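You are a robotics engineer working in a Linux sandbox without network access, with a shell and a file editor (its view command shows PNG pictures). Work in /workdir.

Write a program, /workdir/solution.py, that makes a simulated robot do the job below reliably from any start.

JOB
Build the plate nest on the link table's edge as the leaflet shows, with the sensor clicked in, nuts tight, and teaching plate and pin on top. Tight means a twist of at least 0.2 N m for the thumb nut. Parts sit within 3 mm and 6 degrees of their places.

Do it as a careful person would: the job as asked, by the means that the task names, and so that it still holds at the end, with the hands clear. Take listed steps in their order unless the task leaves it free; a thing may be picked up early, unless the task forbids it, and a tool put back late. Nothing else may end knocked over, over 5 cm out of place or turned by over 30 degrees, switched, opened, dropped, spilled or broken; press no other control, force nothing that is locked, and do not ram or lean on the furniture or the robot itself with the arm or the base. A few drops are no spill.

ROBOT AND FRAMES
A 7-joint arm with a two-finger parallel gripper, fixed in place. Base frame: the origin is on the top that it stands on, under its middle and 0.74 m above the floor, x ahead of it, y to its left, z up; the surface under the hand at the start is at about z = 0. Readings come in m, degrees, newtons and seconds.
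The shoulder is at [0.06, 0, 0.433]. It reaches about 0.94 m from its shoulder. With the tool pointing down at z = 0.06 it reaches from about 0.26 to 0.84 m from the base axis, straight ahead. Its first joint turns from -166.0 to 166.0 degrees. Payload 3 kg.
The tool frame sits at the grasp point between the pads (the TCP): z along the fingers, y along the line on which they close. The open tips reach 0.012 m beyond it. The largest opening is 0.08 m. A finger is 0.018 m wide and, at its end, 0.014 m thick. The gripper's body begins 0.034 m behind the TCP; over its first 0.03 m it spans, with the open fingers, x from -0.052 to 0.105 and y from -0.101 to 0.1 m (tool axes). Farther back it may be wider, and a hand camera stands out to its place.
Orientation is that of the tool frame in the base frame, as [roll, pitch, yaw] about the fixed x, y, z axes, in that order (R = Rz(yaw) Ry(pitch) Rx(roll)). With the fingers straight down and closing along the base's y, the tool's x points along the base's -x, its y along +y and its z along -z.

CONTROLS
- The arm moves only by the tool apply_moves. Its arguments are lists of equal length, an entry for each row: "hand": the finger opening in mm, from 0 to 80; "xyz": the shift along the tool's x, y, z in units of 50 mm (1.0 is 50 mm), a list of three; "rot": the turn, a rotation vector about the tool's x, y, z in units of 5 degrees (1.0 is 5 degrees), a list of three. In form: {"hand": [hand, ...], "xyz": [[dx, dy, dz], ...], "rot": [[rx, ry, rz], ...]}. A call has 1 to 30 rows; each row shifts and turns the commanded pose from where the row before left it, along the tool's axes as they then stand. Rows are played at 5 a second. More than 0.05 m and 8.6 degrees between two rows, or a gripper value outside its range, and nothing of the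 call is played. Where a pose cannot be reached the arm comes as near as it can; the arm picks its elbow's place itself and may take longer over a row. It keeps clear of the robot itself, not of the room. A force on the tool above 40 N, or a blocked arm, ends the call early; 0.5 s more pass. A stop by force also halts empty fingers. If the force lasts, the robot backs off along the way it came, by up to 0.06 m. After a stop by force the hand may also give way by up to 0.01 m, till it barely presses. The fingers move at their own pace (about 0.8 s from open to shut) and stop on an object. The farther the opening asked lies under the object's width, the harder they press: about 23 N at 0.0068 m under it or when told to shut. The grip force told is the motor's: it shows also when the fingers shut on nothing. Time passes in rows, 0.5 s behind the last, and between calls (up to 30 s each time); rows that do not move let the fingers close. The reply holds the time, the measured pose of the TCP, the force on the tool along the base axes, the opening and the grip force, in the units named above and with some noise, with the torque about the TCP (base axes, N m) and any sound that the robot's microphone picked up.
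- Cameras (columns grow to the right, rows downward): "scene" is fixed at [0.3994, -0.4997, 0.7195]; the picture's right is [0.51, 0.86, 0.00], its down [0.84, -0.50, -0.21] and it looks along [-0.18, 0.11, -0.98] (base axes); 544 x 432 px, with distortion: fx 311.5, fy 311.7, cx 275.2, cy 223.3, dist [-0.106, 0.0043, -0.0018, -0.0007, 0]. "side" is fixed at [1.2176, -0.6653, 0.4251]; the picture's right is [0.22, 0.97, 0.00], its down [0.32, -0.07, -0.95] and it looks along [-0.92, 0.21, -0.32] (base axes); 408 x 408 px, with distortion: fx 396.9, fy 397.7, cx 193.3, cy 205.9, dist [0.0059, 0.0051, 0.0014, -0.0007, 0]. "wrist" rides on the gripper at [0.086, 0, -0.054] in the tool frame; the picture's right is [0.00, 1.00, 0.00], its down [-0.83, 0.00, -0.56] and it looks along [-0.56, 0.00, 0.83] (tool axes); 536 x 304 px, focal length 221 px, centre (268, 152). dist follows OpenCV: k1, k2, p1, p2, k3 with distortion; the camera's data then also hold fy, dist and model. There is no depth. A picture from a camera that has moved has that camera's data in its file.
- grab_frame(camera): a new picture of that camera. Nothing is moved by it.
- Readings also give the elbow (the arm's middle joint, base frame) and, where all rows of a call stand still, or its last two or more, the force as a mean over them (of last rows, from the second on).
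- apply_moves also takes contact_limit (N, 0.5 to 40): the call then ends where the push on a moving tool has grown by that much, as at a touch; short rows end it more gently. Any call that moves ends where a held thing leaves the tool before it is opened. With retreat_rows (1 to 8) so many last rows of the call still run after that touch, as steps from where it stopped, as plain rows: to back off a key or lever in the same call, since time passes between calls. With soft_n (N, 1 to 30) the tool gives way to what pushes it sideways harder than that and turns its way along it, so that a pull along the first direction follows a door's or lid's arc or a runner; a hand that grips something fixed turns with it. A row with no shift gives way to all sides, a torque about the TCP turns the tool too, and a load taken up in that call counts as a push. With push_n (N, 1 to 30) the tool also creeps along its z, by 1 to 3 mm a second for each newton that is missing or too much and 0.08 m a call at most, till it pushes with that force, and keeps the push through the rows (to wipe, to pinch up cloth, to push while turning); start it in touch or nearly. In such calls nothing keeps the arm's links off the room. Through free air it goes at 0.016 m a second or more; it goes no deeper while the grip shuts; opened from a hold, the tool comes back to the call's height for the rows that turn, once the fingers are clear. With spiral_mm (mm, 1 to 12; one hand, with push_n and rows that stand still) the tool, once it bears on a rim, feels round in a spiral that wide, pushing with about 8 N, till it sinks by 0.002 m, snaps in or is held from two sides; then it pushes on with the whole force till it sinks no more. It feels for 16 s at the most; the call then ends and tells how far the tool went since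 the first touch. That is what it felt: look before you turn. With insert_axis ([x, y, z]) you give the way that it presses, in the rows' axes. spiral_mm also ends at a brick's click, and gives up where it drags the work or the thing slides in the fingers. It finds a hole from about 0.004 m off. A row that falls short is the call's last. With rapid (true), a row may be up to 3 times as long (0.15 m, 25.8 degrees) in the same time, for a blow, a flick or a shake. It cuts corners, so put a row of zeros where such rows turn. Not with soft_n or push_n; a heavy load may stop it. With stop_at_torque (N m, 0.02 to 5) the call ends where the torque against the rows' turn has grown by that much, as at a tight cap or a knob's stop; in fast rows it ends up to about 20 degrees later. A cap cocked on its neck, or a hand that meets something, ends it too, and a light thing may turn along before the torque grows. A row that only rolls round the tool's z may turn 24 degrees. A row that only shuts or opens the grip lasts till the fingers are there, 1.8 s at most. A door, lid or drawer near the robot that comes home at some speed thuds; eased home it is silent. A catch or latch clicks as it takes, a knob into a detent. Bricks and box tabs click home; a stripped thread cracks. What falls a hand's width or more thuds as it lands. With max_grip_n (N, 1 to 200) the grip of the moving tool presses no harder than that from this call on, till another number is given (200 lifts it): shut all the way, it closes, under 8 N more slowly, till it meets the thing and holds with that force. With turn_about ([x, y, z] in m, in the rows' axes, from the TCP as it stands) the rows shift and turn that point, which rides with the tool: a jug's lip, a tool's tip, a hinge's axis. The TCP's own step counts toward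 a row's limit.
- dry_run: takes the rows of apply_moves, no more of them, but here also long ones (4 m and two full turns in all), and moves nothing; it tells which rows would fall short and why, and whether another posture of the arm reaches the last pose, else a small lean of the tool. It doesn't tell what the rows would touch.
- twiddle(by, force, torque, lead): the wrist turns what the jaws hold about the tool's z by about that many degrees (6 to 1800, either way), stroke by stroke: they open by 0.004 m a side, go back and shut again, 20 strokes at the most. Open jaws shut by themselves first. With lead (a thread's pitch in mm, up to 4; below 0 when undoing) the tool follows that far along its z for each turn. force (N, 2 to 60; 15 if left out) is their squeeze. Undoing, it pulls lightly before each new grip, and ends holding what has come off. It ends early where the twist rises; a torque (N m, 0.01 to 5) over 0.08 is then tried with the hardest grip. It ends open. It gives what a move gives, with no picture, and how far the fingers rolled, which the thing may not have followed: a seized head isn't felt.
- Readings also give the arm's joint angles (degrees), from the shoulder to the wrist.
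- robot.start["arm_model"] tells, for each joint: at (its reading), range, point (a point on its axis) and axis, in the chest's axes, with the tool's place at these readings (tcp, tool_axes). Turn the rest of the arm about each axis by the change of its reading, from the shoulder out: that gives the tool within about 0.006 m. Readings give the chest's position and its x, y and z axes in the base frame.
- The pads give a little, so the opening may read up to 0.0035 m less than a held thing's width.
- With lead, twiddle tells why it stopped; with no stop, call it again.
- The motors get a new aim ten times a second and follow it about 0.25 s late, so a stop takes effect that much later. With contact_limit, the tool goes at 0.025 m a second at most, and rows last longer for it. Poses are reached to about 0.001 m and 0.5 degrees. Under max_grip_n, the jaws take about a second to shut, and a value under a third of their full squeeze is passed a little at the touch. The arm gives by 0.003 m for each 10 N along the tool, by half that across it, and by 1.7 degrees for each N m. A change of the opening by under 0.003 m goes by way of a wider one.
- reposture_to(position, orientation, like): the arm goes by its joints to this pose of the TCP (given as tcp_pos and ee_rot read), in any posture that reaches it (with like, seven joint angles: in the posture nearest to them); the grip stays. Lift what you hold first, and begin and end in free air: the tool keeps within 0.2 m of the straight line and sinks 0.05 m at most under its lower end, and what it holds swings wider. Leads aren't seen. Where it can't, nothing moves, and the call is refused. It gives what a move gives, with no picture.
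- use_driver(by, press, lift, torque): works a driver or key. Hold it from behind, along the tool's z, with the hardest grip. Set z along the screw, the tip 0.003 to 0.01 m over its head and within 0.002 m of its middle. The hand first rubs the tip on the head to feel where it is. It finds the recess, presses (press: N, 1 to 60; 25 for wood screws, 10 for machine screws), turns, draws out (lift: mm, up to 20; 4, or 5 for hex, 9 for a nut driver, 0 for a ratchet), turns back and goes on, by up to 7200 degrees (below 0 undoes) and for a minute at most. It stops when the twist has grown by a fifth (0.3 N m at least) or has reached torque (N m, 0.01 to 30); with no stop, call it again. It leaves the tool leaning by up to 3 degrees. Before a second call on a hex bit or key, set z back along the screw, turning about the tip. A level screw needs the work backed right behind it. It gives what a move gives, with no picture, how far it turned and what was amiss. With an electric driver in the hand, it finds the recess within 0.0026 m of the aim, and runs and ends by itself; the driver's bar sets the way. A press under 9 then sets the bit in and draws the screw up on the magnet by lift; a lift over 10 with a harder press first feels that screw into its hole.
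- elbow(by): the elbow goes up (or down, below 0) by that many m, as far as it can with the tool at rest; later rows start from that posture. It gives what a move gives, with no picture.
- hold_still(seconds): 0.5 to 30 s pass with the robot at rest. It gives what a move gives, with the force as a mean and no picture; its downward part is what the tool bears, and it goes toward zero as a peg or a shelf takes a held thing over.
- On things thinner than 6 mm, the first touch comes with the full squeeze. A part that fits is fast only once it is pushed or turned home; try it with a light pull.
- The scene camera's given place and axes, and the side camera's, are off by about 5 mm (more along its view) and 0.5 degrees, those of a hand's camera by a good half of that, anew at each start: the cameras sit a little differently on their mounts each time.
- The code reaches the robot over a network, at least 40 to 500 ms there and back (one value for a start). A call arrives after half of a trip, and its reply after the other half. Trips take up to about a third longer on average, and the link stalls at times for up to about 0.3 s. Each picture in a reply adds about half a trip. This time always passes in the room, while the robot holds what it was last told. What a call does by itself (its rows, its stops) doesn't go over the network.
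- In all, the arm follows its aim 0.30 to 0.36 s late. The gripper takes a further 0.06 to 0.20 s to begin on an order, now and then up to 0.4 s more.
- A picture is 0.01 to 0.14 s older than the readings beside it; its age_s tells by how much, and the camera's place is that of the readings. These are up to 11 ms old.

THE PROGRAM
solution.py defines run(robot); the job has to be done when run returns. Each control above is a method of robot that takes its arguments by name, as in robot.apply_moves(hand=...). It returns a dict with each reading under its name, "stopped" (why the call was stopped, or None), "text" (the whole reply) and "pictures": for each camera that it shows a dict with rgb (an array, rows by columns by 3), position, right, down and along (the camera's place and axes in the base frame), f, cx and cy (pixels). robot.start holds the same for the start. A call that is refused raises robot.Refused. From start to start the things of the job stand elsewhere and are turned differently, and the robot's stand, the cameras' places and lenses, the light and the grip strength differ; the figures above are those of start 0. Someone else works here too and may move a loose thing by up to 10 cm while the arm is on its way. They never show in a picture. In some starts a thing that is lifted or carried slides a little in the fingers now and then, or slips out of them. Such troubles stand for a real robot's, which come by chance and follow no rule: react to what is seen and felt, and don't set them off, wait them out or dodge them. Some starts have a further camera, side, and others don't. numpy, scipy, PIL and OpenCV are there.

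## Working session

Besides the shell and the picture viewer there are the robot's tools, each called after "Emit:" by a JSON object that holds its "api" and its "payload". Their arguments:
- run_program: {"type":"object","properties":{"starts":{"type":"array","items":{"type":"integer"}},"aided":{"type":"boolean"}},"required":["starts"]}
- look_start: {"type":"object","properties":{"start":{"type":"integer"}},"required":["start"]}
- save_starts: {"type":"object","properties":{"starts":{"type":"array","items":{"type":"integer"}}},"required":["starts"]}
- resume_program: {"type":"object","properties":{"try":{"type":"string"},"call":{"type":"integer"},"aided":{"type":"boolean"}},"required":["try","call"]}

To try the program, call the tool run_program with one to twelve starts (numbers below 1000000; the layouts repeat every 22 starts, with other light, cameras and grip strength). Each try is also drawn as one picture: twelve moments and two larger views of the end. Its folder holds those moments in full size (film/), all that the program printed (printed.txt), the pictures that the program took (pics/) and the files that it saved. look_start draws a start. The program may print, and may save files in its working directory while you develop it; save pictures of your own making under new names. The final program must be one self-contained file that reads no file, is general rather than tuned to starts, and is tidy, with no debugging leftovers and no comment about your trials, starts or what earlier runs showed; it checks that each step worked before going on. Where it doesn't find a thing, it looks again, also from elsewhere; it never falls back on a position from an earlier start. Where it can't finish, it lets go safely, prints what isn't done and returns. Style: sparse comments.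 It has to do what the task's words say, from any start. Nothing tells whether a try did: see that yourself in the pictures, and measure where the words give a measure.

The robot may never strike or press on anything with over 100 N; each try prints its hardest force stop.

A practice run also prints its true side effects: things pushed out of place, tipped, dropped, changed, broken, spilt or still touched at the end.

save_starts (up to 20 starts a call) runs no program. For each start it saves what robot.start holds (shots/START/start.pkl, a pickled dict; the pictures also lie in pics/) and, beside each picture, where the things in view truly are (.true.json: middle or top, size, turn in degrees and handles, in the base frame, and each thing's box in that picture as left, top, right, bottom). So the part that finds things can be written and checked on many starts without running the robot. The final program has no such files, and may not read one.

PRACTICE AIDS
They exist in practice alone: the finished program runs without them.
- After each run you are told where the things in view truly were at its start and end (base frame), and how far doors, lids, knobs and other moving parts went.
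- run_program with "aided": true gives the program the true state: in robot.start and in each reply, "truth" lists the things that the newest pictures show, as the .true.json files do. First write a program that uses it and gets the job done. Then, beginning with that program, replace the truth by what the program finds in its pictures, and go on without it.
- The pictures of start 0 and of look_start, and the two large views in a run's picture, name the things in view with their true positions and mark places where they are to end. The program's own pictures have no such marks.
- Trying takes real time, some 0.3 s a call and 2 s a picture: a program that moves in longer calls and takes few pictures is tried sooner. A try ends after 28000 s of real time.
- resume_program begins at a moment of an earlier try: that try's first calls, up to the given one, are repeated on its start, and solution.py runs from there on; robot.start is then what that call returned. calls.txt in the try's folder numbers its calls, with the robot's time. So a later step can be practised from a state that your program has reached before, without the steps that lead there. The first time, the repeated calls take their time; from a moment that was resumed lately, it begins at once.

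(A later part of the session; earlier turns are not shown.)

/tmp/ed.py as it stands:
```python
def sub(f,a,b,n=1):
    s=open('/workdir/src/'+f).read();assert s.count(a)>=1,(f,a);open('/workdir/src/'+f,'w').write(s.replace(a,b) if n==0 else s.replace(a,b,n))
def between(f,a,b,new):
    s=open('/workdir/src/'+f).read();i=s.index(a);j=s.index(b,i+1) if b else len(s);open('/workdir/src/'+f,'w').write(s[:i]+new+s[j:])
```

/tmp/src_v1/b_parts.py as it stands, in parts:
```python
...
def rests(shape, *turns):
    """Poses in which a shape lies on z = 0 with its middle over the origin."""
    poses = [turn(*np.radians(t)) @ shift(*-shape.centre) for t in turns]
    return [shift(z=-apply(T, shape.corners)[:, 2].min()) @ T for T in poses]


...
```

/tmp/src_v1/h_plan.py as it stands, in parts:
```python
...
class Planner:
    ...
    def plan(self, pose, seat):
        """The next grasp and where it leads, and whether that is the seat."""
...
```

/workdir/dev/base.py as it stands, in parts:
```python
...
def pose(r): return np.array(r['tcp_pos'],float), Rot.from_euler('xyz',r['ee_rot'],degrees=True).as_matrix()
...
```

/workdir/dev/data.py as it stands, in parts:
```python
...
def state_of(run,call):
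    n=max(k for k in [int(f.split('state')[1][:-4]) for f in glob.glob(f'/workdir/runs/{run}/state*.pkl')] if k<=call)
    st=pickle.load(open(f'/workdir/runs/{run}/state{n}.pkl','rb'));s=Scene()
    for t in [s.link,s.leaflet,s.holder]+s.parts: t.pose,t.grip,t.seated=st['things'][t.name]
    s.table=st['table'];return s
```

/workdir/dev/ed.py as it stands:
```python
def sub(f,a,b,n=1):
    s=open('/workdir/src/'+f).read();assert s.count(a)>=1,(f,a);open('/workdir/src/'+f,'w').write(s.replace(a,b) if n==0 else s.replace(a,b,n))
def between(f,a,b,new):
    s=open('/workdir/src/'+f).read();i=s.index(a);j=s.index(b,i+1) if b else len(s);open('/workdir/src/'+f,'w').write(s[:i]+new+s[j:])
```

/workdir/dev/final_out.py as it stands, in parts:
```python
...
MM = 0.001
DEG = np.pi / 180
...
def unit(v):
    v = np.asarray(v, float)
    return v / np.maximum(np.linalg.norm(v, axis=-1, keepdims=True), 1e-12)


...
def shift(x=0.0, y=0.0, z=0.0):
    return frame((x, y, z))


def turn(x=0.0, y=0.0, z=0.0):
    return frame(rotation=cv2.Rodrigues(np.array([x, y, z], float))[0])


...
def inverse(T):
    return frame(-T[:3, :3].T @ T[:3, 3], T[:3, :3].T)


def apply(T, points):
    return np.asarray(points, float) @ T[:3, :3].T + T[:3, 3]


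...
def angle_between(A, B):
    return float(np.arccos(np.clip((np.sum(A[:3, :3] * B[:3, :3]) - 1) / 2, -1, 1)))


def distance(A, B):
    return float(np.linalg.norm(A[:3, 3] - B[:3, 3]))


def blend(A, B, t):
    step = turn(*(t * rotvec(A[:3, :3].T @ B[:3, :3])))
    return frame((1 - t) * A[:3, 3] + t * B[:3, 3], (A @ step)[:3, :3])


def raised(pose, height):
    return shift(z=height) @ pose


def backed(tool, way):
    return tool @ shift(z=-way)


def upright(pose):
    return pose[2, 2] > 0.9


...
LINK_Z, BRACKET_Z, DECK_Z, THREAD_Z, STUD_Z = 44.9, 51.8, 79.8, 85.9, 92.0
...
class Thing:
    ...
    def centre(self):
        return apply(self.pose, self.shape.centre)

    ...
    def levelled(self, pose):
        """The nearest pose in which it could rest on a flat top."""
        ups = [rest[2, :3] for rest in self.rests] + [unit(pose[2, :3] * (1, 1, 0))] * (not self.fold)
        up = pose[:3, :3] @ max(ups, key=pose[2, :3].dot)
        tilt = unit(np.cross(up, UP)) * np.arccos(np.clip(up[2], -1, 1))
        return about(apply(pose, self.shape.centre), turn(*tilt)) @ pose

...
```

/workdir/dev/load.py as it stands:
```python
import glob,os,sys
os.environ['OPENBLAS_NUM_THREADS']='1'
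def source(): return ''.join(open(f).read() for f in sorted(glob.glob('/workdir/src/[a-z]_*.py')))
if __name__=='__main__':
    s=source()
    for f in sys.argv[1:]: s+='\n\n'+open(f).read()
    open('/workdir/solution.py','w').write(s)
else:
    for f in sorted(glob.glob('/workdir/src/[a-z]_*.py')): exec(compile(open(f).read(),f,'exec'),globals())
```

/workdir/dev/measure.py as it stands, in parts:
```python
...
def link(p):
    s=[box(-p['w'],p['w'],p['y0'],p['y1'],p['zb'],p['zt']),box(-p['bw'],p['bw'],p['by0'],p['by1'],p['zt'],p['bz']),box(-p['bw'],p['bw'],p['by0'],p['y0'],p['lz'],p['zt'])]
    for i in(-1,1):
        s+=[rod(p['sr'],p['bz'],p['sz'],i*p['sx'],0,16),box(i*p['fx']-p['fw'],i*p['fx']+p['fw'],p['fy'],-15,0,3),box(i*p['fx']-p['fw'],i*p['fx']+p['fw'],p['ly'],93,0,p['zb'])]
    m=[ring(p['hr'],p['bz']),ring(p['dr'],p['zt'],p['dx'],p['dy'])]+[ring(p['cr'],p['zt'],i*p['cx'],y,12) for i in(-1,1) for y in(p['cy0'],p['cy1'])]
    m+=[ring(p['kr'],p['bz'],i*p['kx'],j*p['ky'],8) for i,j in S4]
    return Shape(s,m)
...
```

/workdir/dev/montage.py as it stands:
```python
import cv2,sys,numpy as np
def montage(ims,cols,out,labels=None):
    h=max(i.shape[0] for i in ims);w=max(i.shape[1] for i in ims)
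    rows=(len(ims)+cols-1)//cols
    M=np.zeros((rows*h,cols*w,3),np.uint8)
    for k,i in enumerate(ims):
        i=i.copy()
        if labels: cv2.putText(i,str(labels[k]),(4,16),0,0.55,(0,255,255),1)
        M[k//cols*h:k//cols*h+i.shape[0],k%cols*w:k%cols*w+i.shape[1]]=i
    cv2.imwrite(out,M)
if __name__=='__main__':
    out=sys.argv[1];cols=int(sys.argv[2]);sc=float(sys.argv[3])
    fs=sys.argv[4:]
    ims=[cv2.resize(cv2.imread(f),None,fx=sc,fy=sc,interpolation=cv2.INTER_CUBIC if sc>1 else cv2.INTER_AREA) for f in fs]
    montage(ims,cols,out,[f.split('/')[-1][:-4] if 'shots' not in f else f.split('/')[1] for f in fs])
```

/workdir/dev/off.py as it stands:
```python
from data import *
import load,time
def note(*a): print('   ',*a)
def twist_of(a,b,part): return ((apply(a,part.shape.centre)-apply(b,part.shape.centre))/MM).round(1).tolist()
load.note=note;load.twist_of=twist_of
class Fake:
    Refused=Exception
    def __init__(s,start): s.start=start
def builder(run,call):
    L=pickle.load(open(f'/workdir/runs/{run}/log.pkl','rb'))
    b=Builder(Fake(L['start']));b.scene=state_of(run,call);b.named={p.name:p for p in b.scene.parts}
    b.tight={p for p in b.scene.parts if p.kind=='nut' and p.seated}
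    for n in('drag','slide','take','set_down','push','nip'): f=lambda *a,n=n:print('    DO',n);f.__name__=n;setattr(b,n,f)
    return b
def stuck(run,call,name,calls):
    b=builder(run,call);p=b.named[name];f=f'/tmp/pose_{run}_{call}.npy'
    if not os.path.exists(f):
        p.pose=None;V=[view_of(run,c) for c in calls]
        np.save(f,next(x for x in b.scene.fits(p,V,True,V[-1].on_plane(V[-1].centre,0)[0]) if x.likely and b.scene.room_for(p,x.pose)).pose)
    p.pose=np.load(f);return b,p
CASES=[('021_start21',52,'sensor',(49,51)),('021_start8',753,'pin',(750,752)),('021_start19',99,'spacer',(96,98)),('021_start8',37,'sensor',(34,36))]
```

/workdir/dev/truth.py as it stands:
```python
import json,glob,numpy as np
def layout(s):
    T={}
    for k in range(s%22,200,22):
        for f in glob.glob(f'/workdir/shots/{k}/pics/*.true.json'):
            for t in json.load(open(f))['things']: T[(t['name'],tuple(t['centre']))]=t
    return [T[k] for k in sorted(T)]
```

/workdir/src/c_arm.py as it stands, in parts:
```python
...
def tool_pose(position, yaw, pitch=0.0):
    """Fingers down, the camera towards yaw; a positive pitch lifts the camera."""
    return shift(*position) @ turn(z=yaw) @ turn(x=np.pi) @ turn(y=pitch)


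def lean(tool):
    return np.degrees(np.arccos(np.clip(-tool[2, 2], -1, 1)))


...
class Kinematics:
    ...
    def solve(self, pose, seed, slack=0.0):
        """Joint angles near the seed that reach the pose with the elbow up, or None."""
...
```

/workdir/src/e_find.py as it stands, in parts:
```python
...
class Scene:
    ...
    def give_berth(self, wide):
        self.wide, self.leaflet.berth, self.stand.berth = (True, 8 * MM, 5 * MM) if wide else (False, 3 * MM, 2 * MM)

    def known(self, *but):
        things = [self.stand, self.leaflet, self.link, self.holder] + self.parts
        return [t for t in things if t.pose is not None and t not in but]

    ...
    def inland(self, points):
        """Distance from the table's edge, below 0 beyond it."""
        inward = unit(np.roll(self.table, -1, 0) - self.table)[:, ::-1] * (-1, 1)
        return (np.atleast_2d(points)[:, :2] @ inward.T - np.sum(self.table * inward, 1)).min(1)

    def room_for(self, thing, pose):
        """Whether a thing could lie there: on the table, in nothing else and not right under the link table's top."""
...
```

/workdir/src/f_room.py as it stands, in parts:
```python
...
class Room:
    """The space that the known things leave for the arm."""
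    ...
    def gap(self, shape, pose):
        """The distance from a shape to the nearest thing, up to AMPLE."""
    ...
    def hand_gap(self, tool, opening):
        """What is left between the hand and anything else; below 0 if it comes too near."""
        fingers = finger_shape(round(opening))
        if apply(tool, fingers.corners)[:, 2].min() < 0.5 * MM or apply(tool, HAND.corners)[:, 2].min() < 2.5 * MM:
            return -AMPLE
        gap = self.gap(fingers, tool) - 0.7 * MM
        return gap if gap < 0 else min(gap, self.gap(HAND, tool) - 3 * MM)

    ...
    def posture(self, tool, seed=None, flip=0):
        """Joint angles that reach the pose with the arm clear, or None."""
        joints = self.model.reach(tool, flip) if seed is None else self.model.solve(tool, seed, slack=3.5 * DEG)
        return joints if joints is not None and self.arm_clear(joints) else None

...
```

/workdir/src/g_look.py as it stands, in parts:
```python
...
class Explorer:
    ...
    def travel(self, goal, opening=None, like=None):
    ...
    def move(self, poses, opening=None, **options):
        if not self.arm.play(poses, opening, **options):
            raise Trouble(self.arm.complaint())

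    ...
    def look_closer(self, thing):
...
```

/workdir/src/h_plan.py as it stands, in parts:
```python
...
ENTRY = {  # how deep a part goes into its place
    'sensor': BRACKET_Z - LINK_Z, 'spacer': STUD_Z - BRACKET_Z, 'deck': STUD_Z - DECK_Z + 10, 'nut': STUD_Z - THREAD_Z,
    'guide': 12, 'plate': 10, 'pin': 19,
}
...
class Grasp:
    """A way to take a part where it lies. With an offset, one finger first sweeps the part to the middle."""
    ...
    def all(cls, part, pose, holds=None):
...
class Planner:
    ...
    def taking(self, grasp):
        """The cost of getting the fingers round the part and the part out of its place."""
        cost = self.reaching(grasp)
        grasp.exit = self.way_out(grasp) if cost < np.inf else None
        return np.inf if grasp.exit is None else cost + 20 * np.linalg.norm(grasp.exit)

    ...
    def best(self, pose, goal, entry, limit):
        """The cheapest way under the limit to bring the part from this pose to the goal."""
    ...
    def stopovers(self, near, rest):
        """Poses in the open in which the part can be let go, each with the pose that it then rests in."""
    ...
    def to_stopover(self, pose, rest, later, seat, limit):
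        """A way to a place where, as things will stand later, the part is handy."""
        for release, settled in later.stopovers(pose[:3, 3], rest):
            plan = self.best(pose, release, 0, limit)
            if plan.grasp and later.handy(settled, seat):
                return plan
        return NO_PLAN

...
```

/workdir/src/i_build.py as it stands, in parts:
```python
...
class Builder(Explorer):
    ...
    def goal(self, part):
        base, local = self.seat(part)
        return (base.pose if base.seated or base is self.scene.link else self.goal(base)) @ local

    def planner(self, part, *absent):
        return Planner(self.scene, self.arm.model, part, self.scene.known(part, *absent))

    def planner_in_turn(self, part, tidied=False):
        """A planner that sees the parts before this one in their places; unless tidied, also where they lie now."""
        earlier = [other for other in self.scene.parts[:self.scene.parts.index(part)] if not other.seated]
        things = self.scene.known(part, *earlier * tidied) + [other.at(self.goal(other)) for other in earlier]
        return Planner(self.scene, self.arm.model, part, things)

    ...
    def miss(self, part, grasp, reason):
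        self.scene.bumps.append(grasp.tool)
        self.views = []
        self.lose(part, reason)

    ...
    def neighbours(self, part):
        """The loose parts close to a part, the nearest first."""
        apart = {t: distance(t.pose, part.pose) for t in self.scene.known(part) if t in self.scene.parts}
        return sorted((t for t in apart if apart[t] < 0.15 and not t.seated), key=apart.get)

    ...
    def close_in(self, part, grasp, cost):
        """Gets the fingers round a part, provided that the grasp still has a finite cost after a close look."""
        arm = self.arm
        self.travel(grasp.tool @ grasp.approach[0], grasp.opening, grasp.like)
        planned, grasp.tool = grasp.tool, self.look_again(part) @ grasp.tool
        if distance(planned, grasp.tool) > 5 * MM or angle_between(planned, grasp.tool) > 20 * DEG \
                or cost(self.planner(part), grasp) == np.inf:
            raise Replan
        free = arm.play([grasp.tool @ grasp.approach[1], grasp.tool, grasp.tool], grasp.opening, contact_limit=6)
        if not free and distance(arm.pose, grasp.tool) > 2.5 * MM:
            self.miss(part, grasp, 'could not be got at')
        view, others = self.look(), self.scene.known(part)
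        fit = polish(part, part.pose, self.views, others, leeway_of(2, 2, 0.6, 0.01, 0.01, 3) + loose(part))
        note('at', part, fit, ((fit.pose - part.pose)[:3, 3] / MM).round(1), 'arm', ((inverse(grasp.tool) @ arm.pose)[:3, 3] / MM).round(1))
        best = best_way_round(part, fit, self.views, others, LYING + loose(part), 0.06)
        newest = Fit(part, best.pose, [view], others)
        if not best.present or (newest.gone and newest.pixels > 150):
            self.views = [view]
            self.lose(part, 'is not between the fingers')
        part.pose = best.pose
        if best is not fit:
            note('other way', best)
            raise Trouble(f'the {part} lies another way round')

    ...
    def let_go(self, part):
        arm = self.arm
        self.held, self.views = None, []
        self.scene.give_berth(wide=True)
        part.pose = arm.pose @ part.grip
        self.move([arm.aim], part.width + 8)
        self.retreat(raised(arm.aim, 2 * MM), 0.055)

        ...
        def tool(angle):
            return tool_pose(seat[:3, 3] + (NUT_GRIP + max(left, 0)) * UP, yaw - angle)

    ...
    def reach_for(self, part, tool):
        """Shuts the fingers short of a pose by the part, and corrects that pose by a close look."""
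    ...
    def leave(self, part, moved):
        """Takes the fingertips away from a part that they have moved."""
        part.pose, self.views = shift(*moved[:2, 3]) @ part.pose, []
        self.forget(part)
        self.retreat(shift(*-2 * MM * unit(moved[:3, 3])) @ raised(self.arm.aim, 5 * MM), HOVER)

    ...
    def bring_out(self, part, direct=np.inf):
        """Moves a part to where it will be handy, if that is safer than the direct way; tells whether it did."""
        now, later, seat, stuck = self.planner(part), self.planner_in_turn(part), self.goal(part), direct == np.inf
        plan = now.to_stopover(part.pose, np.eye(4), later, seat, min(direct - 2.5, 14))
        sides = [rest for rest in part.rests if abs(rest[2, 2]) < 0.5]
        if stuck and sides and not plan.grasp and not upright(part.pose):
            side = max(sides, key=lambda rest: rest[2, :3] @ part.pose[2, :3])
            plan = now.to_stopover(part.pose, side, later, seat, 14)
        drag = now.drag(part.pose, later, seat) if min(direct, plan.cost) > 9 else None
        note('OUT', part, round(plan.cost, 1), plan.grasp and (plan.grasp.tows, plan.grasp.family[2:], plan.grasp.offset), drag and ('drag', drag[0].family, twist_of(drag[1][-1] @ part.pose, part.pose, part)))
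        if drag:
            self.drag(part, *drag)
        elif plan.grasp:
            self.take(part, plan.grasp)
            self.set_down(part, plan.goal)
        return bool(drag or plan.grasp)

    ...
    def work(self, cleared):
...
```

View /workdir/view/m.png

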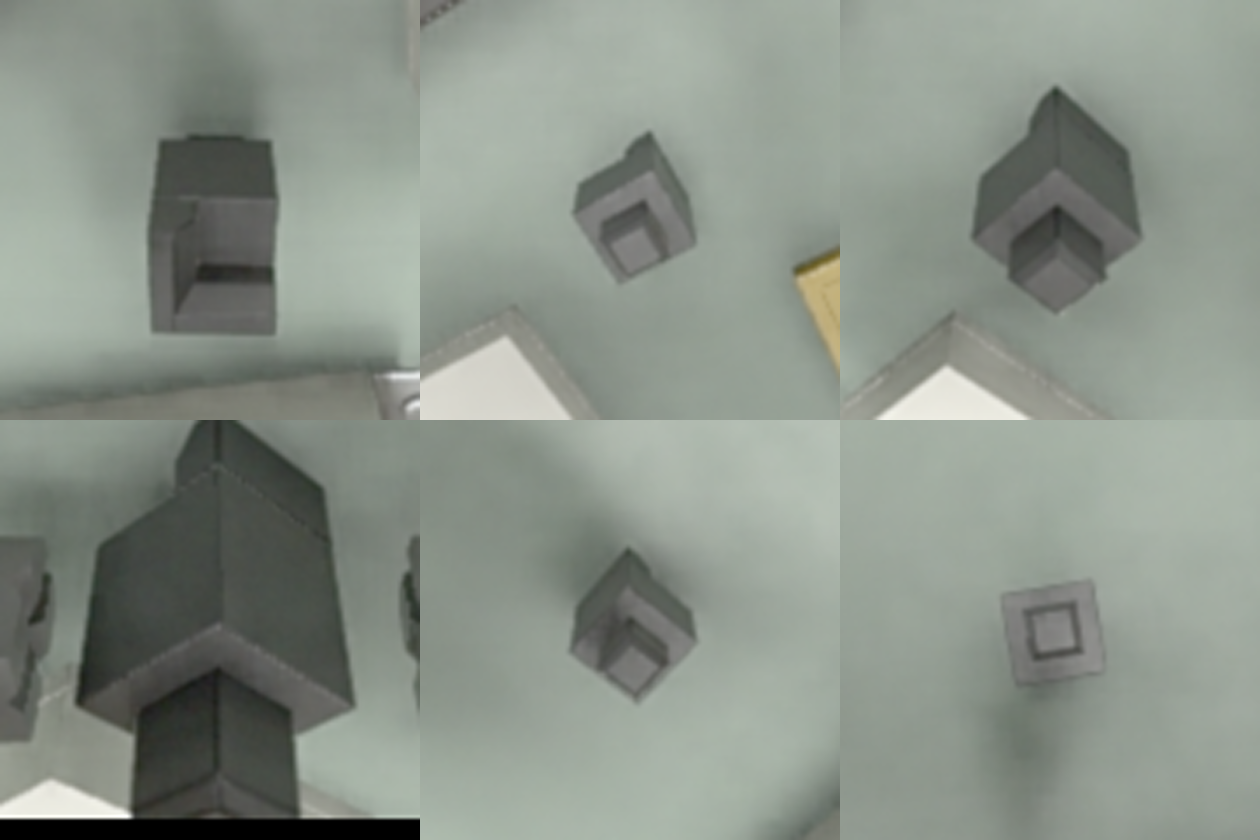

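```bash
cd /workdir && grep -n "def upright" -A3 src/*.py; cat > dev/t42.py <<'E'
from off import *
run='036_start151'
b=builder(run,320);p=b.named['second black guide']
print(p.pose.round(2))
now,later,seat=b.planner(p),b.planner_in_turn(p),b.goal(p)
sides=[r for r in p.rests if abs(r[2,2])<.5]
print([(g.family[2:],round(g.cost,1),round(now.taking(g),1)) for g in Grasp.all(p,p.pose) if abs(g.family[2])>25 and g.family[3]==0])
for side in sides[:2]:
    print(side.round(2))
    for k,(release,settled) in enumerate(later.stopovers(p.pose[:3,3],side)):
        if k>15: break
        t=time.time();plan=now.best(p.pose,release,0,14)
        print(k,(release[:3,3]/MM).round(),round(plan.cost,1),plan.grasp and plan.grasp.family[2:],plan.grasp and later.to_stopover(settled,np.eye(4),later,seat,20).cost,round(time.time()-t,1))
E
python3 dev/t42.py
```

```text
src/a_geom.py:81:def upright(pose):
src/a_geom.py-82-    return pose[2, 2] > 0.9
src/a_geom.py-83-
src/a_geom.py-84-Traceback (most recent call last):
  File "/workdir/dev/t42.py", line 4, in <module>
    print(p.pose.round(2))
          ^^^^^^^^^^^^
AttributeError: 'NoneType' object has no attribute 'round'
```

```bash
cd /workdir && sed -i 's/builder(run,320)/builder(run,306)/' dev/t42.py && python3 dev/t42.py | sed -e 's/np.float64//g'
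```

```text
[[-1.    0.02 -0.    0.33]
 [ 0.02  1.   -0.   -0.21]
 [ 0.   -0.   -1.    0.04]
 [ 0.    0.    0.    1.  ]]
[((-28, 0, 0), (1.3), inf), ((-28, 0, 0), (1.3), inf), ((-28, 0, 0), (1.3), inf), ((-28, 0, 0), (1.3), (2.8)), ((30, 0, 0), (1.5), inf), ((30, 0, 0), (1.5), inf), ((30, 0, 0), (1.5), inf), ((30, 0, 0), (1.5), (0.4)), ((-34, 0, 0), (1.9), inf), ((-34, 0, 0), (1.9), inf), ((-34, 0, 0), (1.9), inf), ((-34, 0, 0), (1.9), (2.8)), ((38, 0, 0), (2.5), inf), ((38, 0, 0), (2.5), inf), ((38, 0, 0), (2.5), inf), ((38, 0, 0), (2.5), (0.5)), ((45, 0, 0), (3.7), inf), ((45, 0, 0), (3.7), inf), ((45, 0, 0), (3.7), inf), ((45, 0, 0), (3.7), (0.6))]
[[ 0.    0.    1.   -0.02]
 [ 0.    1.    0.    0.  ]
 [-1.    0.    0.    0.01]
 [ 0.    0.    0.    1.  ]]
0 [ 499. -400.   11.] inf None None 1.4
1 [ 505. -415.   11.] inf None None 0.0
2 [ 520. -421.   11.] inf None None 0.0
3 [ 535. -415.   11.] inf None None 0.0
4 [ 541. -400.   11.] inf None None 0.0
5 [ 535. -385.   11.] inf None None 0.0
6 [ 520. -379.   11.] inf None None 0.0
7 [ 505. -385.   11.] inf None None 0.0
8 [ 479. -460.   11.] inf None None 0.0
9 [ 485. -475.   11.] inf None None 0.0
10 [ 500. -481.   11.] inf None None 0.0
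11 [ 515. -475.   11.] inf None None 0.0
12 [ 521. -460.   11.] inf None None 0.0
13 [ 515. -445.   11.] inf None None 0.0
14 [ 500. -439.   11.] inf None None 0.0
15 [ 485. -445.   11.] inf None None 0.0
[[ 0.    0.   -1.    0.02]
 [ 0.    1.    0.    0.  ]
 [ 1.    0.    0.    0.01]
 [ 0.    0.    0.    1.  ]]
0 [ 541. -400.   11.] inf None None 0.0
1 [ 535. -385.   11.] inf None None 0.0
2 [ 520. -379.   11.] inf None None 0.0
3 [ 505. -385.   11.] inf None None 0.0
4 [ 499. -400.   11.] inf None None 0.0
5 [ 505. -415.   11.] inf None None 0.0
6 [ 520. -421.   11.] inf None None 0.0
7 [ 535. -415.   11.] inf None None 0.0
8 [ 521. -460.   11.] inf None None 0.0
9 [ 515. -445.   11.] inf None None 0.0
10 [ 500. -439.   11.] inf None None 0.0
11 [ 485. -445.   11.] inf None None 0.0
12 [ 479. -460.   11.] inf None None 0.0
13 [ 485. -475.   11.] inf None None 0.0
14 [ 500. -481.   11.] inf None None 0.0
15 [ 515. -475.   11.] inf None None 0.0
```

```bash
cd /workdir && cat > dev/t42.py <<'E'
from off import *
run='036_start151'
b=builder(run,306);p=b.named['second black guide']
for pose in (p.pose,shift(-.0375,.025)@p.pose):
  p.pose=pose
  now,later,seat=b.planner(p),b.planner_in_turn(p),b.goal(p)
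  sides=[r for r in p.rests if abs(r[2,2])<.5]
  print([(np.round(g.family[1]).tolist(),g.family[2],round(now.taking(g),1)) for g in Grasp.all(p,p.pose) if abs(g.family[2])>25 and g.family[3]==0 and now.taking(g)<99])
  for side in sides:
    t=time.time();plan=now.to_stopover(p.pose,side,later,seat,14)
    print(side[2].round(2),round(plan.cost,1),plan.grasp and (plan.grasp.family[2:],(plan.goal[:3,3]/MM).round(),plan.goal[2,2].round(2),lean(plan.goal@inverse(plan.grasp.grip))),round(time.time()-t,1))
E
python3 dev/t42.py | sed -e 's/np.float64//g'; grep -l "up-1.00" runs/*/notes.txt; cat dev/x_turned.py
```

```text
[([1.0, -0.0, 0.0], -28, (2.8)), ([-1.0, 0.0, 0.0], 30, (0.4)), ([1.0, -0.0, 0.0], -34, (2.8)), ([-1.0, 0.0, 0.0], 38, (0.5)), ([-1.0, 0.0, 0.0], 45, (0.6))]
[-1.    0.    0.    0.01] inf None 2.0
[1.   0.   0.   0.01] inf None 0.5
[0.   1.   0.   0.01] 7.8 ((-34, 11, 0), array([ 520., -379.,   11.]), (0.0), (56.00000000106911)) 1.2
[ 0.   -1.    0.    0.01] inf None 0.6
[([1.0, -0.0, 0.0], -28, (2.8)), ([1.0, -0.0, 0.0], 30, (0.6)), ([-1.0, 0.0, 0.0], 30, (0.4)), ([1.0, -0.0, 0.0], -34, (2.8)), ([-1.0, 0.0, 0.0], 38, (0.4)), ([-1.0, 0.0, 0.0], 45, (0.5))]
[-1.    0.    0.    0.01] inf None 2.2
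[1.   0.   0.   0.01] inf None 0.7
[0.   1.   0.   0.01] 7.7 ((-34, 11, 0), array([ 520., -379.,   11.]), (0.0), (56.00000000106911)) 1.3
[ 0.   -1.    0.    0.01] inf None 0.6
runs/021_start8/notes.txt
runs/024_start100/notes.txt
runs/024_start101/notes.txt
runs/024_start102/notes.txt
runs/024_start110/notes.txt
runs/030_start138/notes.txt
runs/036_start151/notes.txt
_plain=run
def run(robot):
    old=pickle.load(open('/workdir/runs/024_start105/log.pkl','rb'))['start']
    same=np.allclose(old['pictures']['scene']['position'],robot.start['pictures']['scene']['position'],atol=1e-5)
    if not same: return _plain(robot)
    print('TURNED GUIDE TEST')
    b=Builder(robot);insert,check,undone=b.insert,b.check_seat,b.undone;done=set()
    b.undone=lambda:[p for p in undone() if p.kind not in('nut','sensor','pin')]
    def wrong(part,goal):
        if part.name in('red guide','second black guide') and part not in done:
            done.add(part);pl=b.planner(part)
            goal=min((goal@turn(z=a*DEG) for a in(90,-90)),key=lambda g:pl.leaving(part,g,.012))
            if part.name!='red guide':
                def blind(p,**k): p.seated=True;b.check_seat=check
                b.check_seat=blind
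        return insert(part,goal)
    b.insert=wrong
    try: b.build()
    except Hopeless as e: print('Stop',e)
    b.withdraw();print(undone())
```

```bash
cd /workdir && nproc && free -g | head -2 && cat dev/data.py && grep -l "random\|rng" dev/t*.py && for f in dev/t3[0-6].py; do echo "## $f"; head -5 $f | cut -c1-200; done
```

```text
2
               total        used        free      shared  buff/cache   available
Mem:               3           0           3           0           0           3
import pickle,glob,numpy as np
from truth import layout
from load import *
KIND={'corner guide':'guide','height spacer':'spacer','nest deck':'deck','plate sensor':'sensor','teaching pin':'pin','teaching plate':'plate','thumb nut':'nut','parts holder':'holder','leaflet':'leaflet'}
def true_poses(s):
    out=[]
    for t in layout(s):
        if t['name'] not in KIND: print(t);continue
        out.append((KIND[t['name']],shift(t['centre'][0],t['centre'][1],0)@turn(z=t['yaw']*DEG),t))
    return out
def surveys():
    return {int(f.split('start')[1].split('/')[0]):pickle.load(open(f,'rb')) for f in sorted(glob.glob('/workdir/runs/008_start*/log.pkl'))}
def logged(run):
    """[(index, picture, pose, gap)] of a try"""
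    L=pickle.load(open(f'/workdir/runs/{run}/log.pkl','rb'));last=L['start'];out=[]
    for i,(n,kw,r,t) in enumerate(L['log']):
        if isinstance(r,str): continue
        if n=='grab_frame': out.append((i+1,r['pictures'][kw['camera']],reading_pose(last),last['finger_gap']/MM))
        elif 'tcp_pos' in r: last=r
    return L,out
def mount_of(run):
    import re
    m=re.search(r'mount \[(.*?)\] \[(.*?)\]',''.join(open(f).read() for f in glob.glob(f'/workdir/runs/{run}/*.txt')))
    return np.r_[np.array(m[1].split(),float)*MM,np.array(m[2].split(),float)*DEG]
import re
np.set_printoptions(suppress=True,linewidth=200)
_LOG={}
def view_of(run,call):
    """a View of a logged picture, with the run's calibration"""
    if run not in _LOG:
        L,P=logged(run);lens=Lens()
        m=re.search(r'mount \[(.*?)\] \[(.*?)\]',open(f'/workdir/runs/{run}/notes.txt').read())
        if m: lens.mount=np.r_[np.array(m[1].split(),float)*MM,np.array(m[2].split(),float)*DEG]
        for i,p,t,g in P[:6]: View(p,lens,t,g)
        _LOG[run]=({i:(p,t,g) for i,p,t,g in P},lens)
    P,lens=_LOG[run];p,t,g=P[call]
    return View(p,lens,t,g)
def state_of(run,call):
    n=max(k for k in [int(f.split('state')[1][:-4]) for f in glob.glob(f'/workdir/runs/{run}/state*.pkl')] if k<=call)
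    st=pickle.load(open(f'/workdir/runs/{run}/state{n}.pkl','rb'));s=Scene()
    for t in [s.link,s.leaflet,s.holder]+s.parts: t.pose,t.grip,t.seated=st['things'][t.name]
    s.table=st['table'];return s
dev/t23.py
## dev/t30.py
from off import *
import data
from montage import montage
PINS=[('021_start8',722,732,(396,368)),('021_start8',745,800,(587,-34)),('024_start101',300,331,(377,-351)),('024_start107',311,339,(411,-351)),('024_start107',346,410,(404,-314)),('019_start64',341,3
def speck(v):
## dev/t31.py
from t30 import *
import load;load.suited=lambda views,*a:views
SET=[]
for run,a,b,(x,y) in PINS:
    view_of(run,[k for k in logged(run)[1] if k[0]>=a][0][0]);s=state_of(run,a);p=s.parts[-1];o=s.known(p)
## dev/t32.py
from t30 import *
SET=pickle.load(open('/tmp/pins.pkl','rb'))
run,a,C,pose=SET[0];s=state_of(run,a);p=s.parts[-1];o=s.known(p)
print(C,o,s.leaflet.pose.round(3))
ims=[]
## dev/t33.py
from off import *
import data
SET=pickle.load(open('/tmp/pins.pkl','rb'))
for run,a,C,pose in SET:
    s=state_of(run,a);p=s.parts[-1];o=s.known(p)
## dev/t34.py
from off import *
import data
for run in sorted(glob.glob('runs/024_start*')):
    run=run[5:];txt=open(f'runs/{run}/notes.txt').read()
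    c0=int(re.search(r'\[(\d+)\] PLAN sensor',txt)[1]);s=state_of(run,c0);p=s.parts[-1];o=s.known(p);pose=p.pose
## dev/t35.py
from off import *
import data
SET=pickle.load(open('/tmp/pins.pkl','rb'))
for (run,a,C,pose),spans in zip(SET,[[(722,724),(722,726)],[(745,752)],[(300,303),(300,310),(413,430)],[(308,311),(308,316),(308,335)],[(346,352),(346,373)],[(341,343)]]):
  for lo,hi in spans:
## dev/t36.py
from off import *
def lying(p,x,y,like): return shift(x*MM,y*MM,0)@like
SET=pickle.load(open('/tmp/pins.pkl','rb'))
cases=[]
for (run,a,C,pose),st in zip(SET[1:5],(753,408,335,373)):
```

```bash
cd /workdir && python3 - <<'E'
exec(open('/workdir/dev/ed.py').read())
sub('i_build.py','''        sides = [rest for rest in part.rests if abs(rest[2, 2]) < 0.5]
        if stuck and sides and not plan.grasp and not upright(part.pose):
            side = max(sides, key=lambda rest: rest[2, :3] @ part.pose[2, :3])
            plan = now.to_stopover(part.pose, side, later, seat, 14)
''','''        sides = [rest for rest in part.rests if abs(rest[2, 2]) < 0.5 and stuck and not upright(part.pose)]
        for side in sorted(sides, key=lambda rest: -rest[2, :3] @ part.pose[2, :3]):
            plan = plan if plan.grasp else now.to_stopover(part.pose, side, later, seat, 14)
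''')
E
cat > dev/mc.py <<'E'
"""planner Monte Carlo over dropped poses; usage: mc.py lo hi | mc.py show k"""
import sys
from data import *
import load,time
RUNS=sorted(r[5:] for r in glob.glob('runs/03[06]_start*') if r[-3:] not in('132',))
def start_of(run):
    f=f'/tmp/start_{run}.pkl'
    if not os.path.exists(f): pickle.dump(pickle.load(open(f'/workdir/runs/{run}/log.pkl','rb'))['start'],open(f,'wb'))
    return pickle.load(open(f,'rb'))
class Fake:
    class Refused(Exception): pass
    def __init__(s,start): s.start=start
class Sim(Builder):
    def setup(s):
        s.acts=[];arm=s.arm
        def play(poses,opening=None,**k):
            if opening is not None: arm.opening=opening;arm.gap=s.held.width if s.held else opening
            for pose in poses:
                n=int(max(distance(arm.pose,pose)/.03,angle_between(arm.pose,pose)/.1))+1;a=arm.pose
                for i in range(n):
                    t=blend(a,pose,(i+1)/n);q=arm.model.solve(t,arm.joints,4*DEG)
                    if q is None: s.acts.append('~');arm.reading=dict(stopped=None);return distance(arm.pose,poses[-1])<.012
                    arm.joints=q;arm.pose=arm.aim=t
            return True
        def rep(pose,q): arm.pose=arm.aim=pose;arm.joints=q
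        arm.play,arm.reposture=play,rep;arm.reading=dict(stopped=None)
    def close_in(s,part,grasp,cost):
        s.travel(grasp.tool@grasp.approach[0],grasp.opening,grasp.like)
        if not s.arm.play([grasp.tool@grasp.approach[1],grasp.tool]): s.miss(part,grasp,'could not be got at')
    def grab(s,part,grasp,cost):
        s.close_in(part,grasp,cost);part.grip=grasp.grip;s.held=part;part.width=s.arm.gap=grasp.width;s.acts.append('take'+('*' if part is not s.p else ''))
    def look(s): return None
    def check_grip(s,v): pass
    def look_again(s,part): return np.eye(4)
    def set_down(s,part,goal):
        s.travel(raised(goal@inverse(part.grip),.03));s.move([goal@inverse(part.grip)]);s.let_go(part)
        l=part.levelled(goal);s.true[part]=part.pose=raised(l,-apply(l,part.shape.corners)[:,2].min());s.acts.append(f'down{part.pose[2,2]:.0f}')
    def insert(s,part,goal):
        s.travel(raised(goal@inverse(part.grip),ENTRY[part.kind]*MM+.02));s.move([goal@inverse(part.grip)]);s.let_go(part);part.seated=True;s.acts.append('IN')
    def shifted(s,part,tool,way,name):
        s.arm.play([tool,shift(*way)@tool]);s.true[part]=shift(*way)@part.pose;s.acts.append(name);s.leave(part,shift(*way)-np.eye(4))
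    def slide(s,part,tool,way): s.reach_for(part,tool);s.shifted(part,tool,way*min(1,.1/np.linalg.norm(way)),'slide')
    def push(s,part,tool,way): s.reach_for(part,tool);s.shifted(part,tool,way,'push')
    def nip(s,part,grasp,way): s.close_in(part,grasp,None);s.shifted(part,grasp.tool,way,'nip')
    def drag(s,part,grasp,moves):
        s.grab(part,grasp,None);s.arm.play([m@grasp.tool for m in moves]);s.let_go(part);s.true[part]=part.pose;s.acts.append('drag')
    def find(s,part):
        s.last_seen.pop(part,None);part.pose=s.true[part]
        if len(s.scene.letdowns)>0: part.pose=None;return False
        s.look_closer(part);return True
def case(k):
    rng=np.random.default_rng(k)
    while True:
        run=RUNS[rng.integers(len(RUNS))];F=sorted(glob.glob(f'runs/{run}/state*.pkl'));c=int(F[rng.integers(len(F))].split('state')[1][:-4])
        sc=state_of(run,c);p=next((t for t in sc.parts if not t.seated),None)
        if p is not None and all(t.pose is not None for t in sc.parts) and p.centre[2]<.03: break
    b=Sim(Fake(start_of(run)));b.scene=sc;b.named={t.name:t for t in sc.parts};b.tight={t for t in sc.parts if t.kind=='nut' and t.seated};b.setup();b.p=p
    room=Room([t for t in sc.known(p)],b.arm.model);sc.leaflet.berth=sc.stand.berth=0
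    while True:
        t=rng.random()**2;xy=((1-t)*p.centre+t*b.goal(p)[:3,3])[:2]+rng.normal(size=2)*.03
        rest=p.rests[rng.integers(len(p.rests))];pose=shift(*xy)@turn(z=rng.random()*2*np.pi)@rest;on='table'
        for base,z,box_ in ((sc.link,LINK_Z,(-123,123,-26,103)),(sc.holder,18.6,(-100,100,-50,50))):
            if base.pose is not None:
                q=apply(inverse(base.pose),np.r_[xy,0])/MM
                if box_[0]+8<q[0]<box_[1]-8 and box_[2]+8<q[1]<box_[3]-8: pose=raised(pose,z*MM+base.pose[2,3]);on=base.kind+'top'
        if room.gap(p.shape,raised(pose,.7*MM))>0 and sc.inland(np.r_[xy,0])[0]>.01 and sc.room_for(p,pose): break
    sc.give_berth(True);p.pose=pose;b.true={t:t.pose for t in sc.parts}
    return b,p,f'{k} {run} {c} {p.kind} up{pose[2,2]:.0f} {on} {(xy/MM).round()} gap{room.gap(p.shape,pose)/MM:.0f}'
def one(k,loud=False):
    load.note=(lambda *a:print('   ',*a)) if loud else (lambda *a:None);load.checkpoint=lambda b:None;load.twist_of=lambda *a:''
    b,p,txt=case(k);u=b.undone;b.undone=lambda:[] if p.seated else [p];t=time.time()
    load.print=lambda m:b.acts.append('['+m[14:].replace(p.name,'')+']')
    try: b.work(True);r='ok'
    except Hopeless as e: r='FAIL'
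    print(r,txt,round(time.time()-t),'s',' '.join(b.acts)[:260],flush=True)
if __name__=='__main__':
    if sys.argv[1]=='show':
        for k in sys.argv[2:]: one(int(k),True)
    elif sys.argv[1]=='list':
        for k in sys.argv[2:]: one(int(k))
    else:
        for k in range(int(sys.argv[1]),int(sys.argv[2])): one(k)
E
timeout 200 python3 dev/mc.py 0 25
```

```text
ok 0 036_start153 298 pin up1 table [141. 390.] gap2 10 s take IN
ok 1 036_start151 80 nut up0 table [ 512. -206.] gap19 6 s take IN
ok 2 036_start153 17 sensor up0 holdertop [232. 394.] gap0 6 s take down0 take IN
ok 3 036_start152 159 nut up1 table [409. 188.] gap20 0 s take IN
ok 4 036_start150 80 nut up0 table [599. -84.] gap20 23 s take down-0 take ~ ~ ~ ~ ~ IN
ok 5 036_start149 49 deck up1 tabletop [ 492. -235.] gap-0 2 s take IN
ok 6 030_start154 311 guide up0 table [ 182. -415.] gap7 1 s take IN
ok 7 036_start156 288 pin up1 table [ 799. -111.] gap20 0 s take IN
ok 8 036_start150 251 guide up0 tabletop [ 422. -169.] gap-0 8 s take down0 take IN
ok 9 030_start144 50 spacer up0 table [643. -44.] gap3 0 s take IN
ok 10 036_start151 80 nut up-1 table [ 500. -184.] gap7 24 s take down-0 take IN
ok 11 030_start138 158 nut up0 table [654. 407.] gap20 7 s take down0 take IN
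ok 12 036_start148 216 guide up0 table [ 481. -240.] gap11 5 s take down0 take down1 take IN
ok 13 036_start152 66 deck up1 table [173. 256.] gap4 4 s slide take IN
ok 14 030_start138 42 spacer up0 table [652. 383.] gap12 2 s take down0 take down1 take IN
ok 15 036_start156 36 spacer up0 table [ 739. -164.] gap19 1 s take down1 take IN
ok 16 036_start146 304 guide up1 table [210. 486.] gap20 0 s take IN
ok 17 036_start151 49 deck up1 table [ 241. -659.] gap20 0 s take IN
ok 18 036_start155 255 guide up-1 table [314. 287.] gap20 14 s take down-0 take down1 take IN
ok 19 036_start147 256 guide up0 table [568. -85.] gap3 3 s nip take IN
ok 20 036_start155 239 guide up0 table [387. 347.] gap8 5 s take down0 take IN
ok 21 030_start141 78 nut up1 holdertop [522. 135.] gap0 7 s take IN
ok 22 036_start149 20 sensor up1 table [395. 154.] gap20 0 s take IN
ok 23 030_start135 33 sensor up0 table [336. 613.] gap20 3 s take down0 take IN
ok 24 030_start143 223 guide up0 table [ 453. -232.] gap10 6 s take down-0 take down1 take IN
```

```bash
cd /workdir && (timeout 560 python3 dev/mc.py 25 400 > /tmp/mc_a.txt 2>&1 & timeout 560 python3 dev/mc.py 1000 1400 > /tmp/mc_b.txt 2>&1; wait); cat /tmp/mc_a.txt /tmp/mc_b.txt | cut -d' ' -f1 | sort | uniq -c; grep -hv "^ok" /tmp/mc_a.txt /tmp/mc_b.txt; grep -h "^ok" /tmp/mc_a.txt /tmp/mc_b.txt | grep -E "\] .*\[|~"
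```

```text
      4 FAIL
     70 ok
FAIL 32 036_start155 18 sensor up-1 table [285. 344.] gap14 424 s take* down1 take* down1 take* down1 take* down1 take* down1 take* down1 take* down1 take* down1 take* down1 take* down1 take* down1 take* down1 take* down1 take* down1 take* down1 take* down1 take* down1 take* down1 take* down1 take* down1 take* down1 take* do
FAIL 1005 030_start144 154 nut up0 table [602. -25.] gap11 3 s [the  cannot be reached.]
FAIL 1023 030_start141 270 guide up1 table [617. -47.] gap6 3 s [the  cannot be reached.]
FAIL 1025 036_start150 48 spacer up0 table [ 659. -215.] gap12 25 s take down0 take down-0 take down-0 take down-0 take down-0 take down-0 take down-0 take down-0 take down-0 take down-0 take down-0 take down-0 take down-0 take down-0 take down-0 take down-0 take down-0 take down-0 take down-0 take down-0 take down-0 take down
ok 26 036_start153 269 guide up0 table [319. 448.] gap4 3 s nip take ~ ~ ~ ~ IN
ok 30 030_start137 227 guide up0 table [533.  45.] gap18 5 s take down0 take ~ ~ ~ ~ ~ down1 take IN
ok 40 036_start146 354 guide up0 table [449. 446.] gap20 2 s take ~ ~ ~ ~ ~ down1 take IN
ok 1002 036_start147 256 guide up0 table [622. -50.] gap20 5 s take down0 take ~ ~ ~ ~ ~ down1 take IN
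ok 1031 036_start155 33 sensor up-1 tabletop [307. 430.] gap0 23 s take ~ ~ ~ ~ ~ down-0 take IN
ok 1042 030_start135 240 guide up0 table [443. 258.] gap20 1 s take ~ ~ ~ ~ ~ IN
ok 1050 030_start142 265 guide up-1 table [611.  95.] gap20 11 s take down0 take ~ ~ ~ ~ ~ IN
```

```bash
cd /workdir && cat > dev/t43.py <<'E'
import sys
from mc import *
from montage import montage
def top(b,p,txt):
    im=np.full((500,500,3),255,np.uint8);c=p.centre
    P=lambda q:((np.atleast_2d(q)[:,:2]-c[:2])*(1000,-1000)+250).astype(np.int32)
    cv2.polylines(im,[P(b.scene.table)],True,(0,160,0))
    for t in b.scene.known():
        for s in t.bulk.solids:
            cv2.polylines(im,[cv2.convexHull(P(apply(t.pose,s.reshape(-1,3))))],True,(0,0,255) if t is p else (0,0,0))
        cv2.putText(im,t.kind,tuple(P(t.centre)[0].tolist()),0,.35,(200,0,0))
    cv2.line(im,(250,250),tuple(P(c+.05*p.pose[:3,2])[0].tolist()),(0,0,255))
    cv2.line(im,(470,470),tuple((470+25*unit((b.arm.model.shoulder-c)[:2])*(1,-1)).astype(int).tolist()),(255,0,255));cv2.circle(im,(470,470),2,(0,0,0))
    cv2.putText(im,txt,(2,12),0,.38,(0,0,0));return im
if __name__=='__main__':
    montage([top(*case(int(k))) for k in sys.argv[1:]],3,'view/m.png')
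E
python3 dev/t43.py 32 1005 1023 1025; timeout 100 python3 dev/mc.py show 1025 | sed -e 's/np.float64//g' | head -12
```

```text
    PLAN spacer inf None
    OUT spacer 4.1 (False, (10, -30, 0), 0.0) None
    PLAN spacer inf None
    OUT spacer 11.1 (True, (45, -15, 0), 0.0) None
    PLAN spacer inf None
    OUT spacer 3.7 (True, (0, 0, 0), 0.0) None
    PLAN spacer inf None
    OUT spacer 3.6 (True, (0, 0, 0), 0.0) None
    PLAN spacer inf None
    OUT spacer 3.6 (True, (0, 0, 0), 0.0) None
    PLAN spacer inf None
    OUT spacer 3.6 (True, (0, 0, 0), 0.0) None
```

View /workdir/view/m.png

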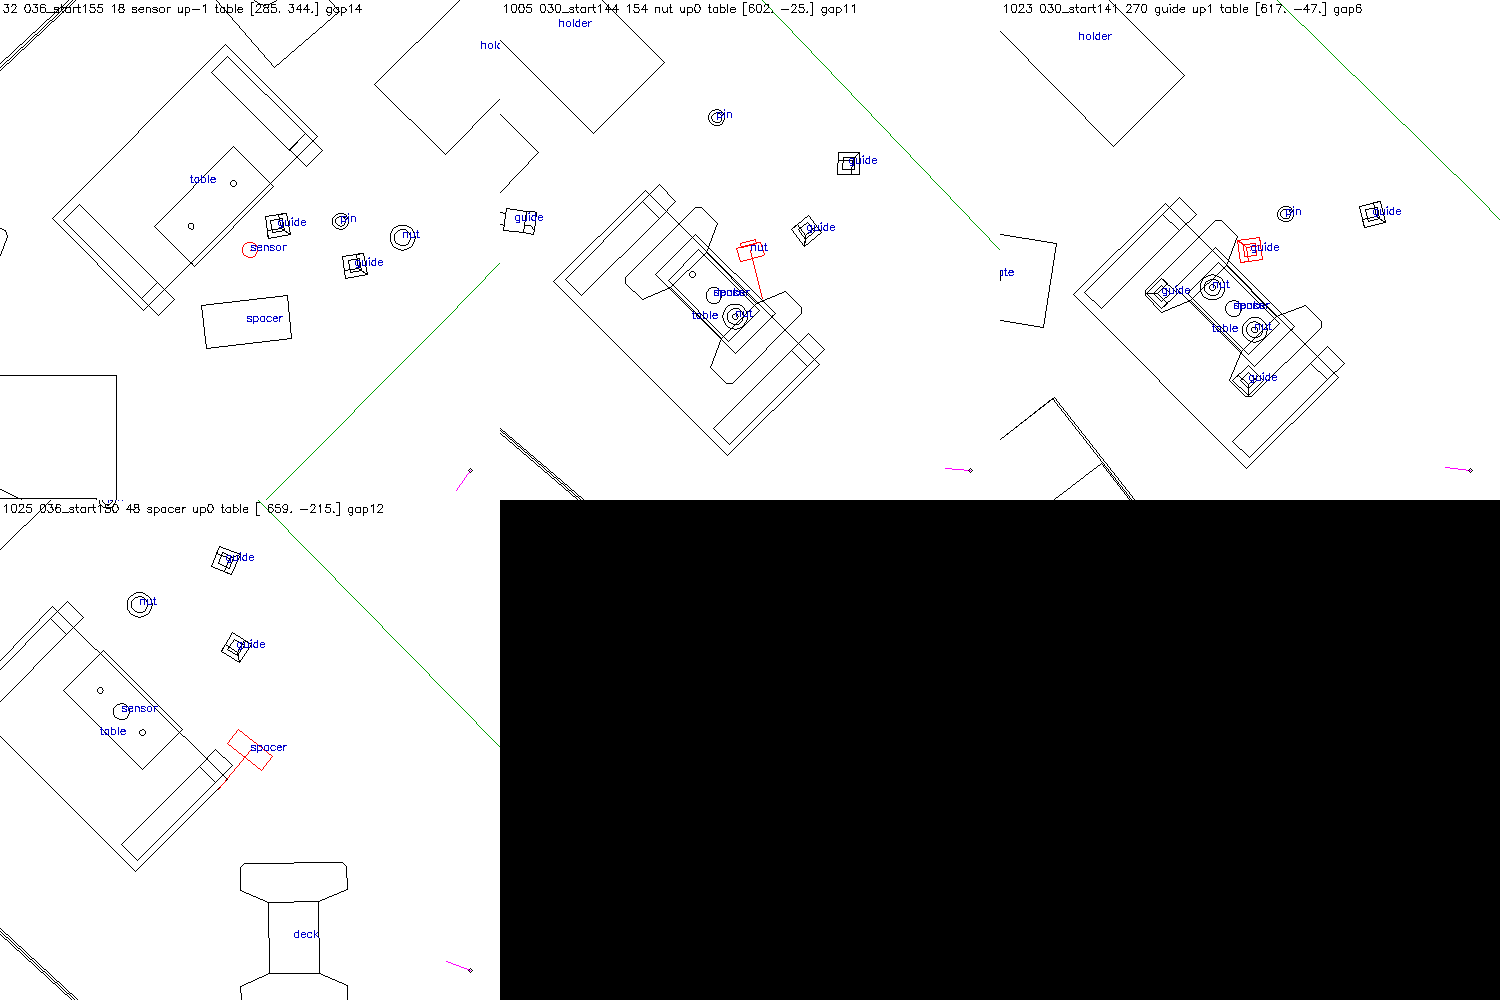

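```bash
cd /workdir && cat > dev/t44.py <<'E'
import sys
from mc import *
for k in sys.argv[1:]:
    b,p,txt=case(int(k));print(txt);b.scene.give_berth(False)
    pl=b.planner(p,*b.neighbours(p));room=pl.room
    ed=np.arctan2(*b.scene.link.pose[1::-1,1])+np.pi
    print('rel',(apply(inverse(b.scene.link.pose),p.centre)/MM).round())
    for pitch in (-45,-34,-20,20,30,38,45,52,60,68):
        row=''
        for dy in range(-90,91,10):
            tool=backed(tool_pose(p.centre*(1,1,0)+(0,0,max(p.centre[2],.014)),ed+dy*DEG+np.pi*(pitch<0),pitch*DEG),6*MM)
            g=room.hand_gap(tool,0)>0;g2=room.hand_gap(tool,38)>0;q=room.posture(tool) is not None;h=room.posture(backed(tool,.065)) is not None
            row+=' '+('O' if g2 else 'o' if g else '.')+('H' if h else 'p' if q else '.')
        print(f'{pitch:4}',row)
E
python3 dev/t44.py 1005 1023
```

```text
1005 030_start144 154 nut up0 table [602. -25.] gap11
rel [  7. -58.  12.]
 -45  .. .. .. .. .. .. .. .. .H .H .H .H .H .H .H .H .H .H .H
 -34  .. .. .. .. .. .. .. .H .H .H .H .H .H .H .H .H .H .H .H
 -20  .. .. .H .H .H .H .H .H .H .H .H .H .H .H .H .H .H .H .H
  20  .H .H .H .H .H .H .H .H .. .H .H .H .H .H .H .H .H .H .H
  30  .H .H .H .. .. .. .. .. .H .H .H .H .H .H .H .H .H .H .H
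  38  .H .H .. .. .. .. .. .. .H .H .H .H .H .H .H .H .H .H .H
  45  .H .H .. .. .. .. .. .. .H .H .H .H .H .H .H .H .H .H .H
  52  .H .H .. .. .. .. .. .. .H .H .H .H .H .H .H .H .H .H .H
  60  .H .H .. .. .. .. .. .H .H .H .H .H .H .H .H .H .H .H .H
  68  .H .H .H .. .. .. .. .H .H .H .H .H .. .. .. .H .H .. ..
1023 030_start141 270 guide up1 table [617. -47.] gap6
rel [ 30. -53.  21.]
 -45  .. .. .. .. .. .. .. .H .H .H .H .H .H .H .H .H .H .H .H
 -34  .. .. .. .. .. .. .. .H .H .H .H .H .H .H .H .H .H .H .H
 -20  .H .H .H .H .H .H .H .H .H .H .H .H .H .H .H .H .H .H .H
  20  .H .H .H .H .H .H .H .. .H .H .H .H .H .H .H .H .H .H .H
  30  .H .H .H .. .. .. .H .. .H .H .H .H .H .H .H .H .H .H .H
  38  .H .H .. .. .. .. .. .. .H .H .H .H .H .H .H .H .H .H .H
  45  .H .H .. .. .. .. .. .. .H .H .H .H .H .H .H .H .H .H .H
  52  .H .H .. .. .. .. .. .H .H .H .H .H .H .H .H .H .H .H .H
  60  .H .H .. .. .. .. .. .. .. .H .H .. .. .. .. .. .. .H ..
  68  .H .H .. .. .. .. .. .. .. .H .H .H .H .. .. .. .. .. ..
```

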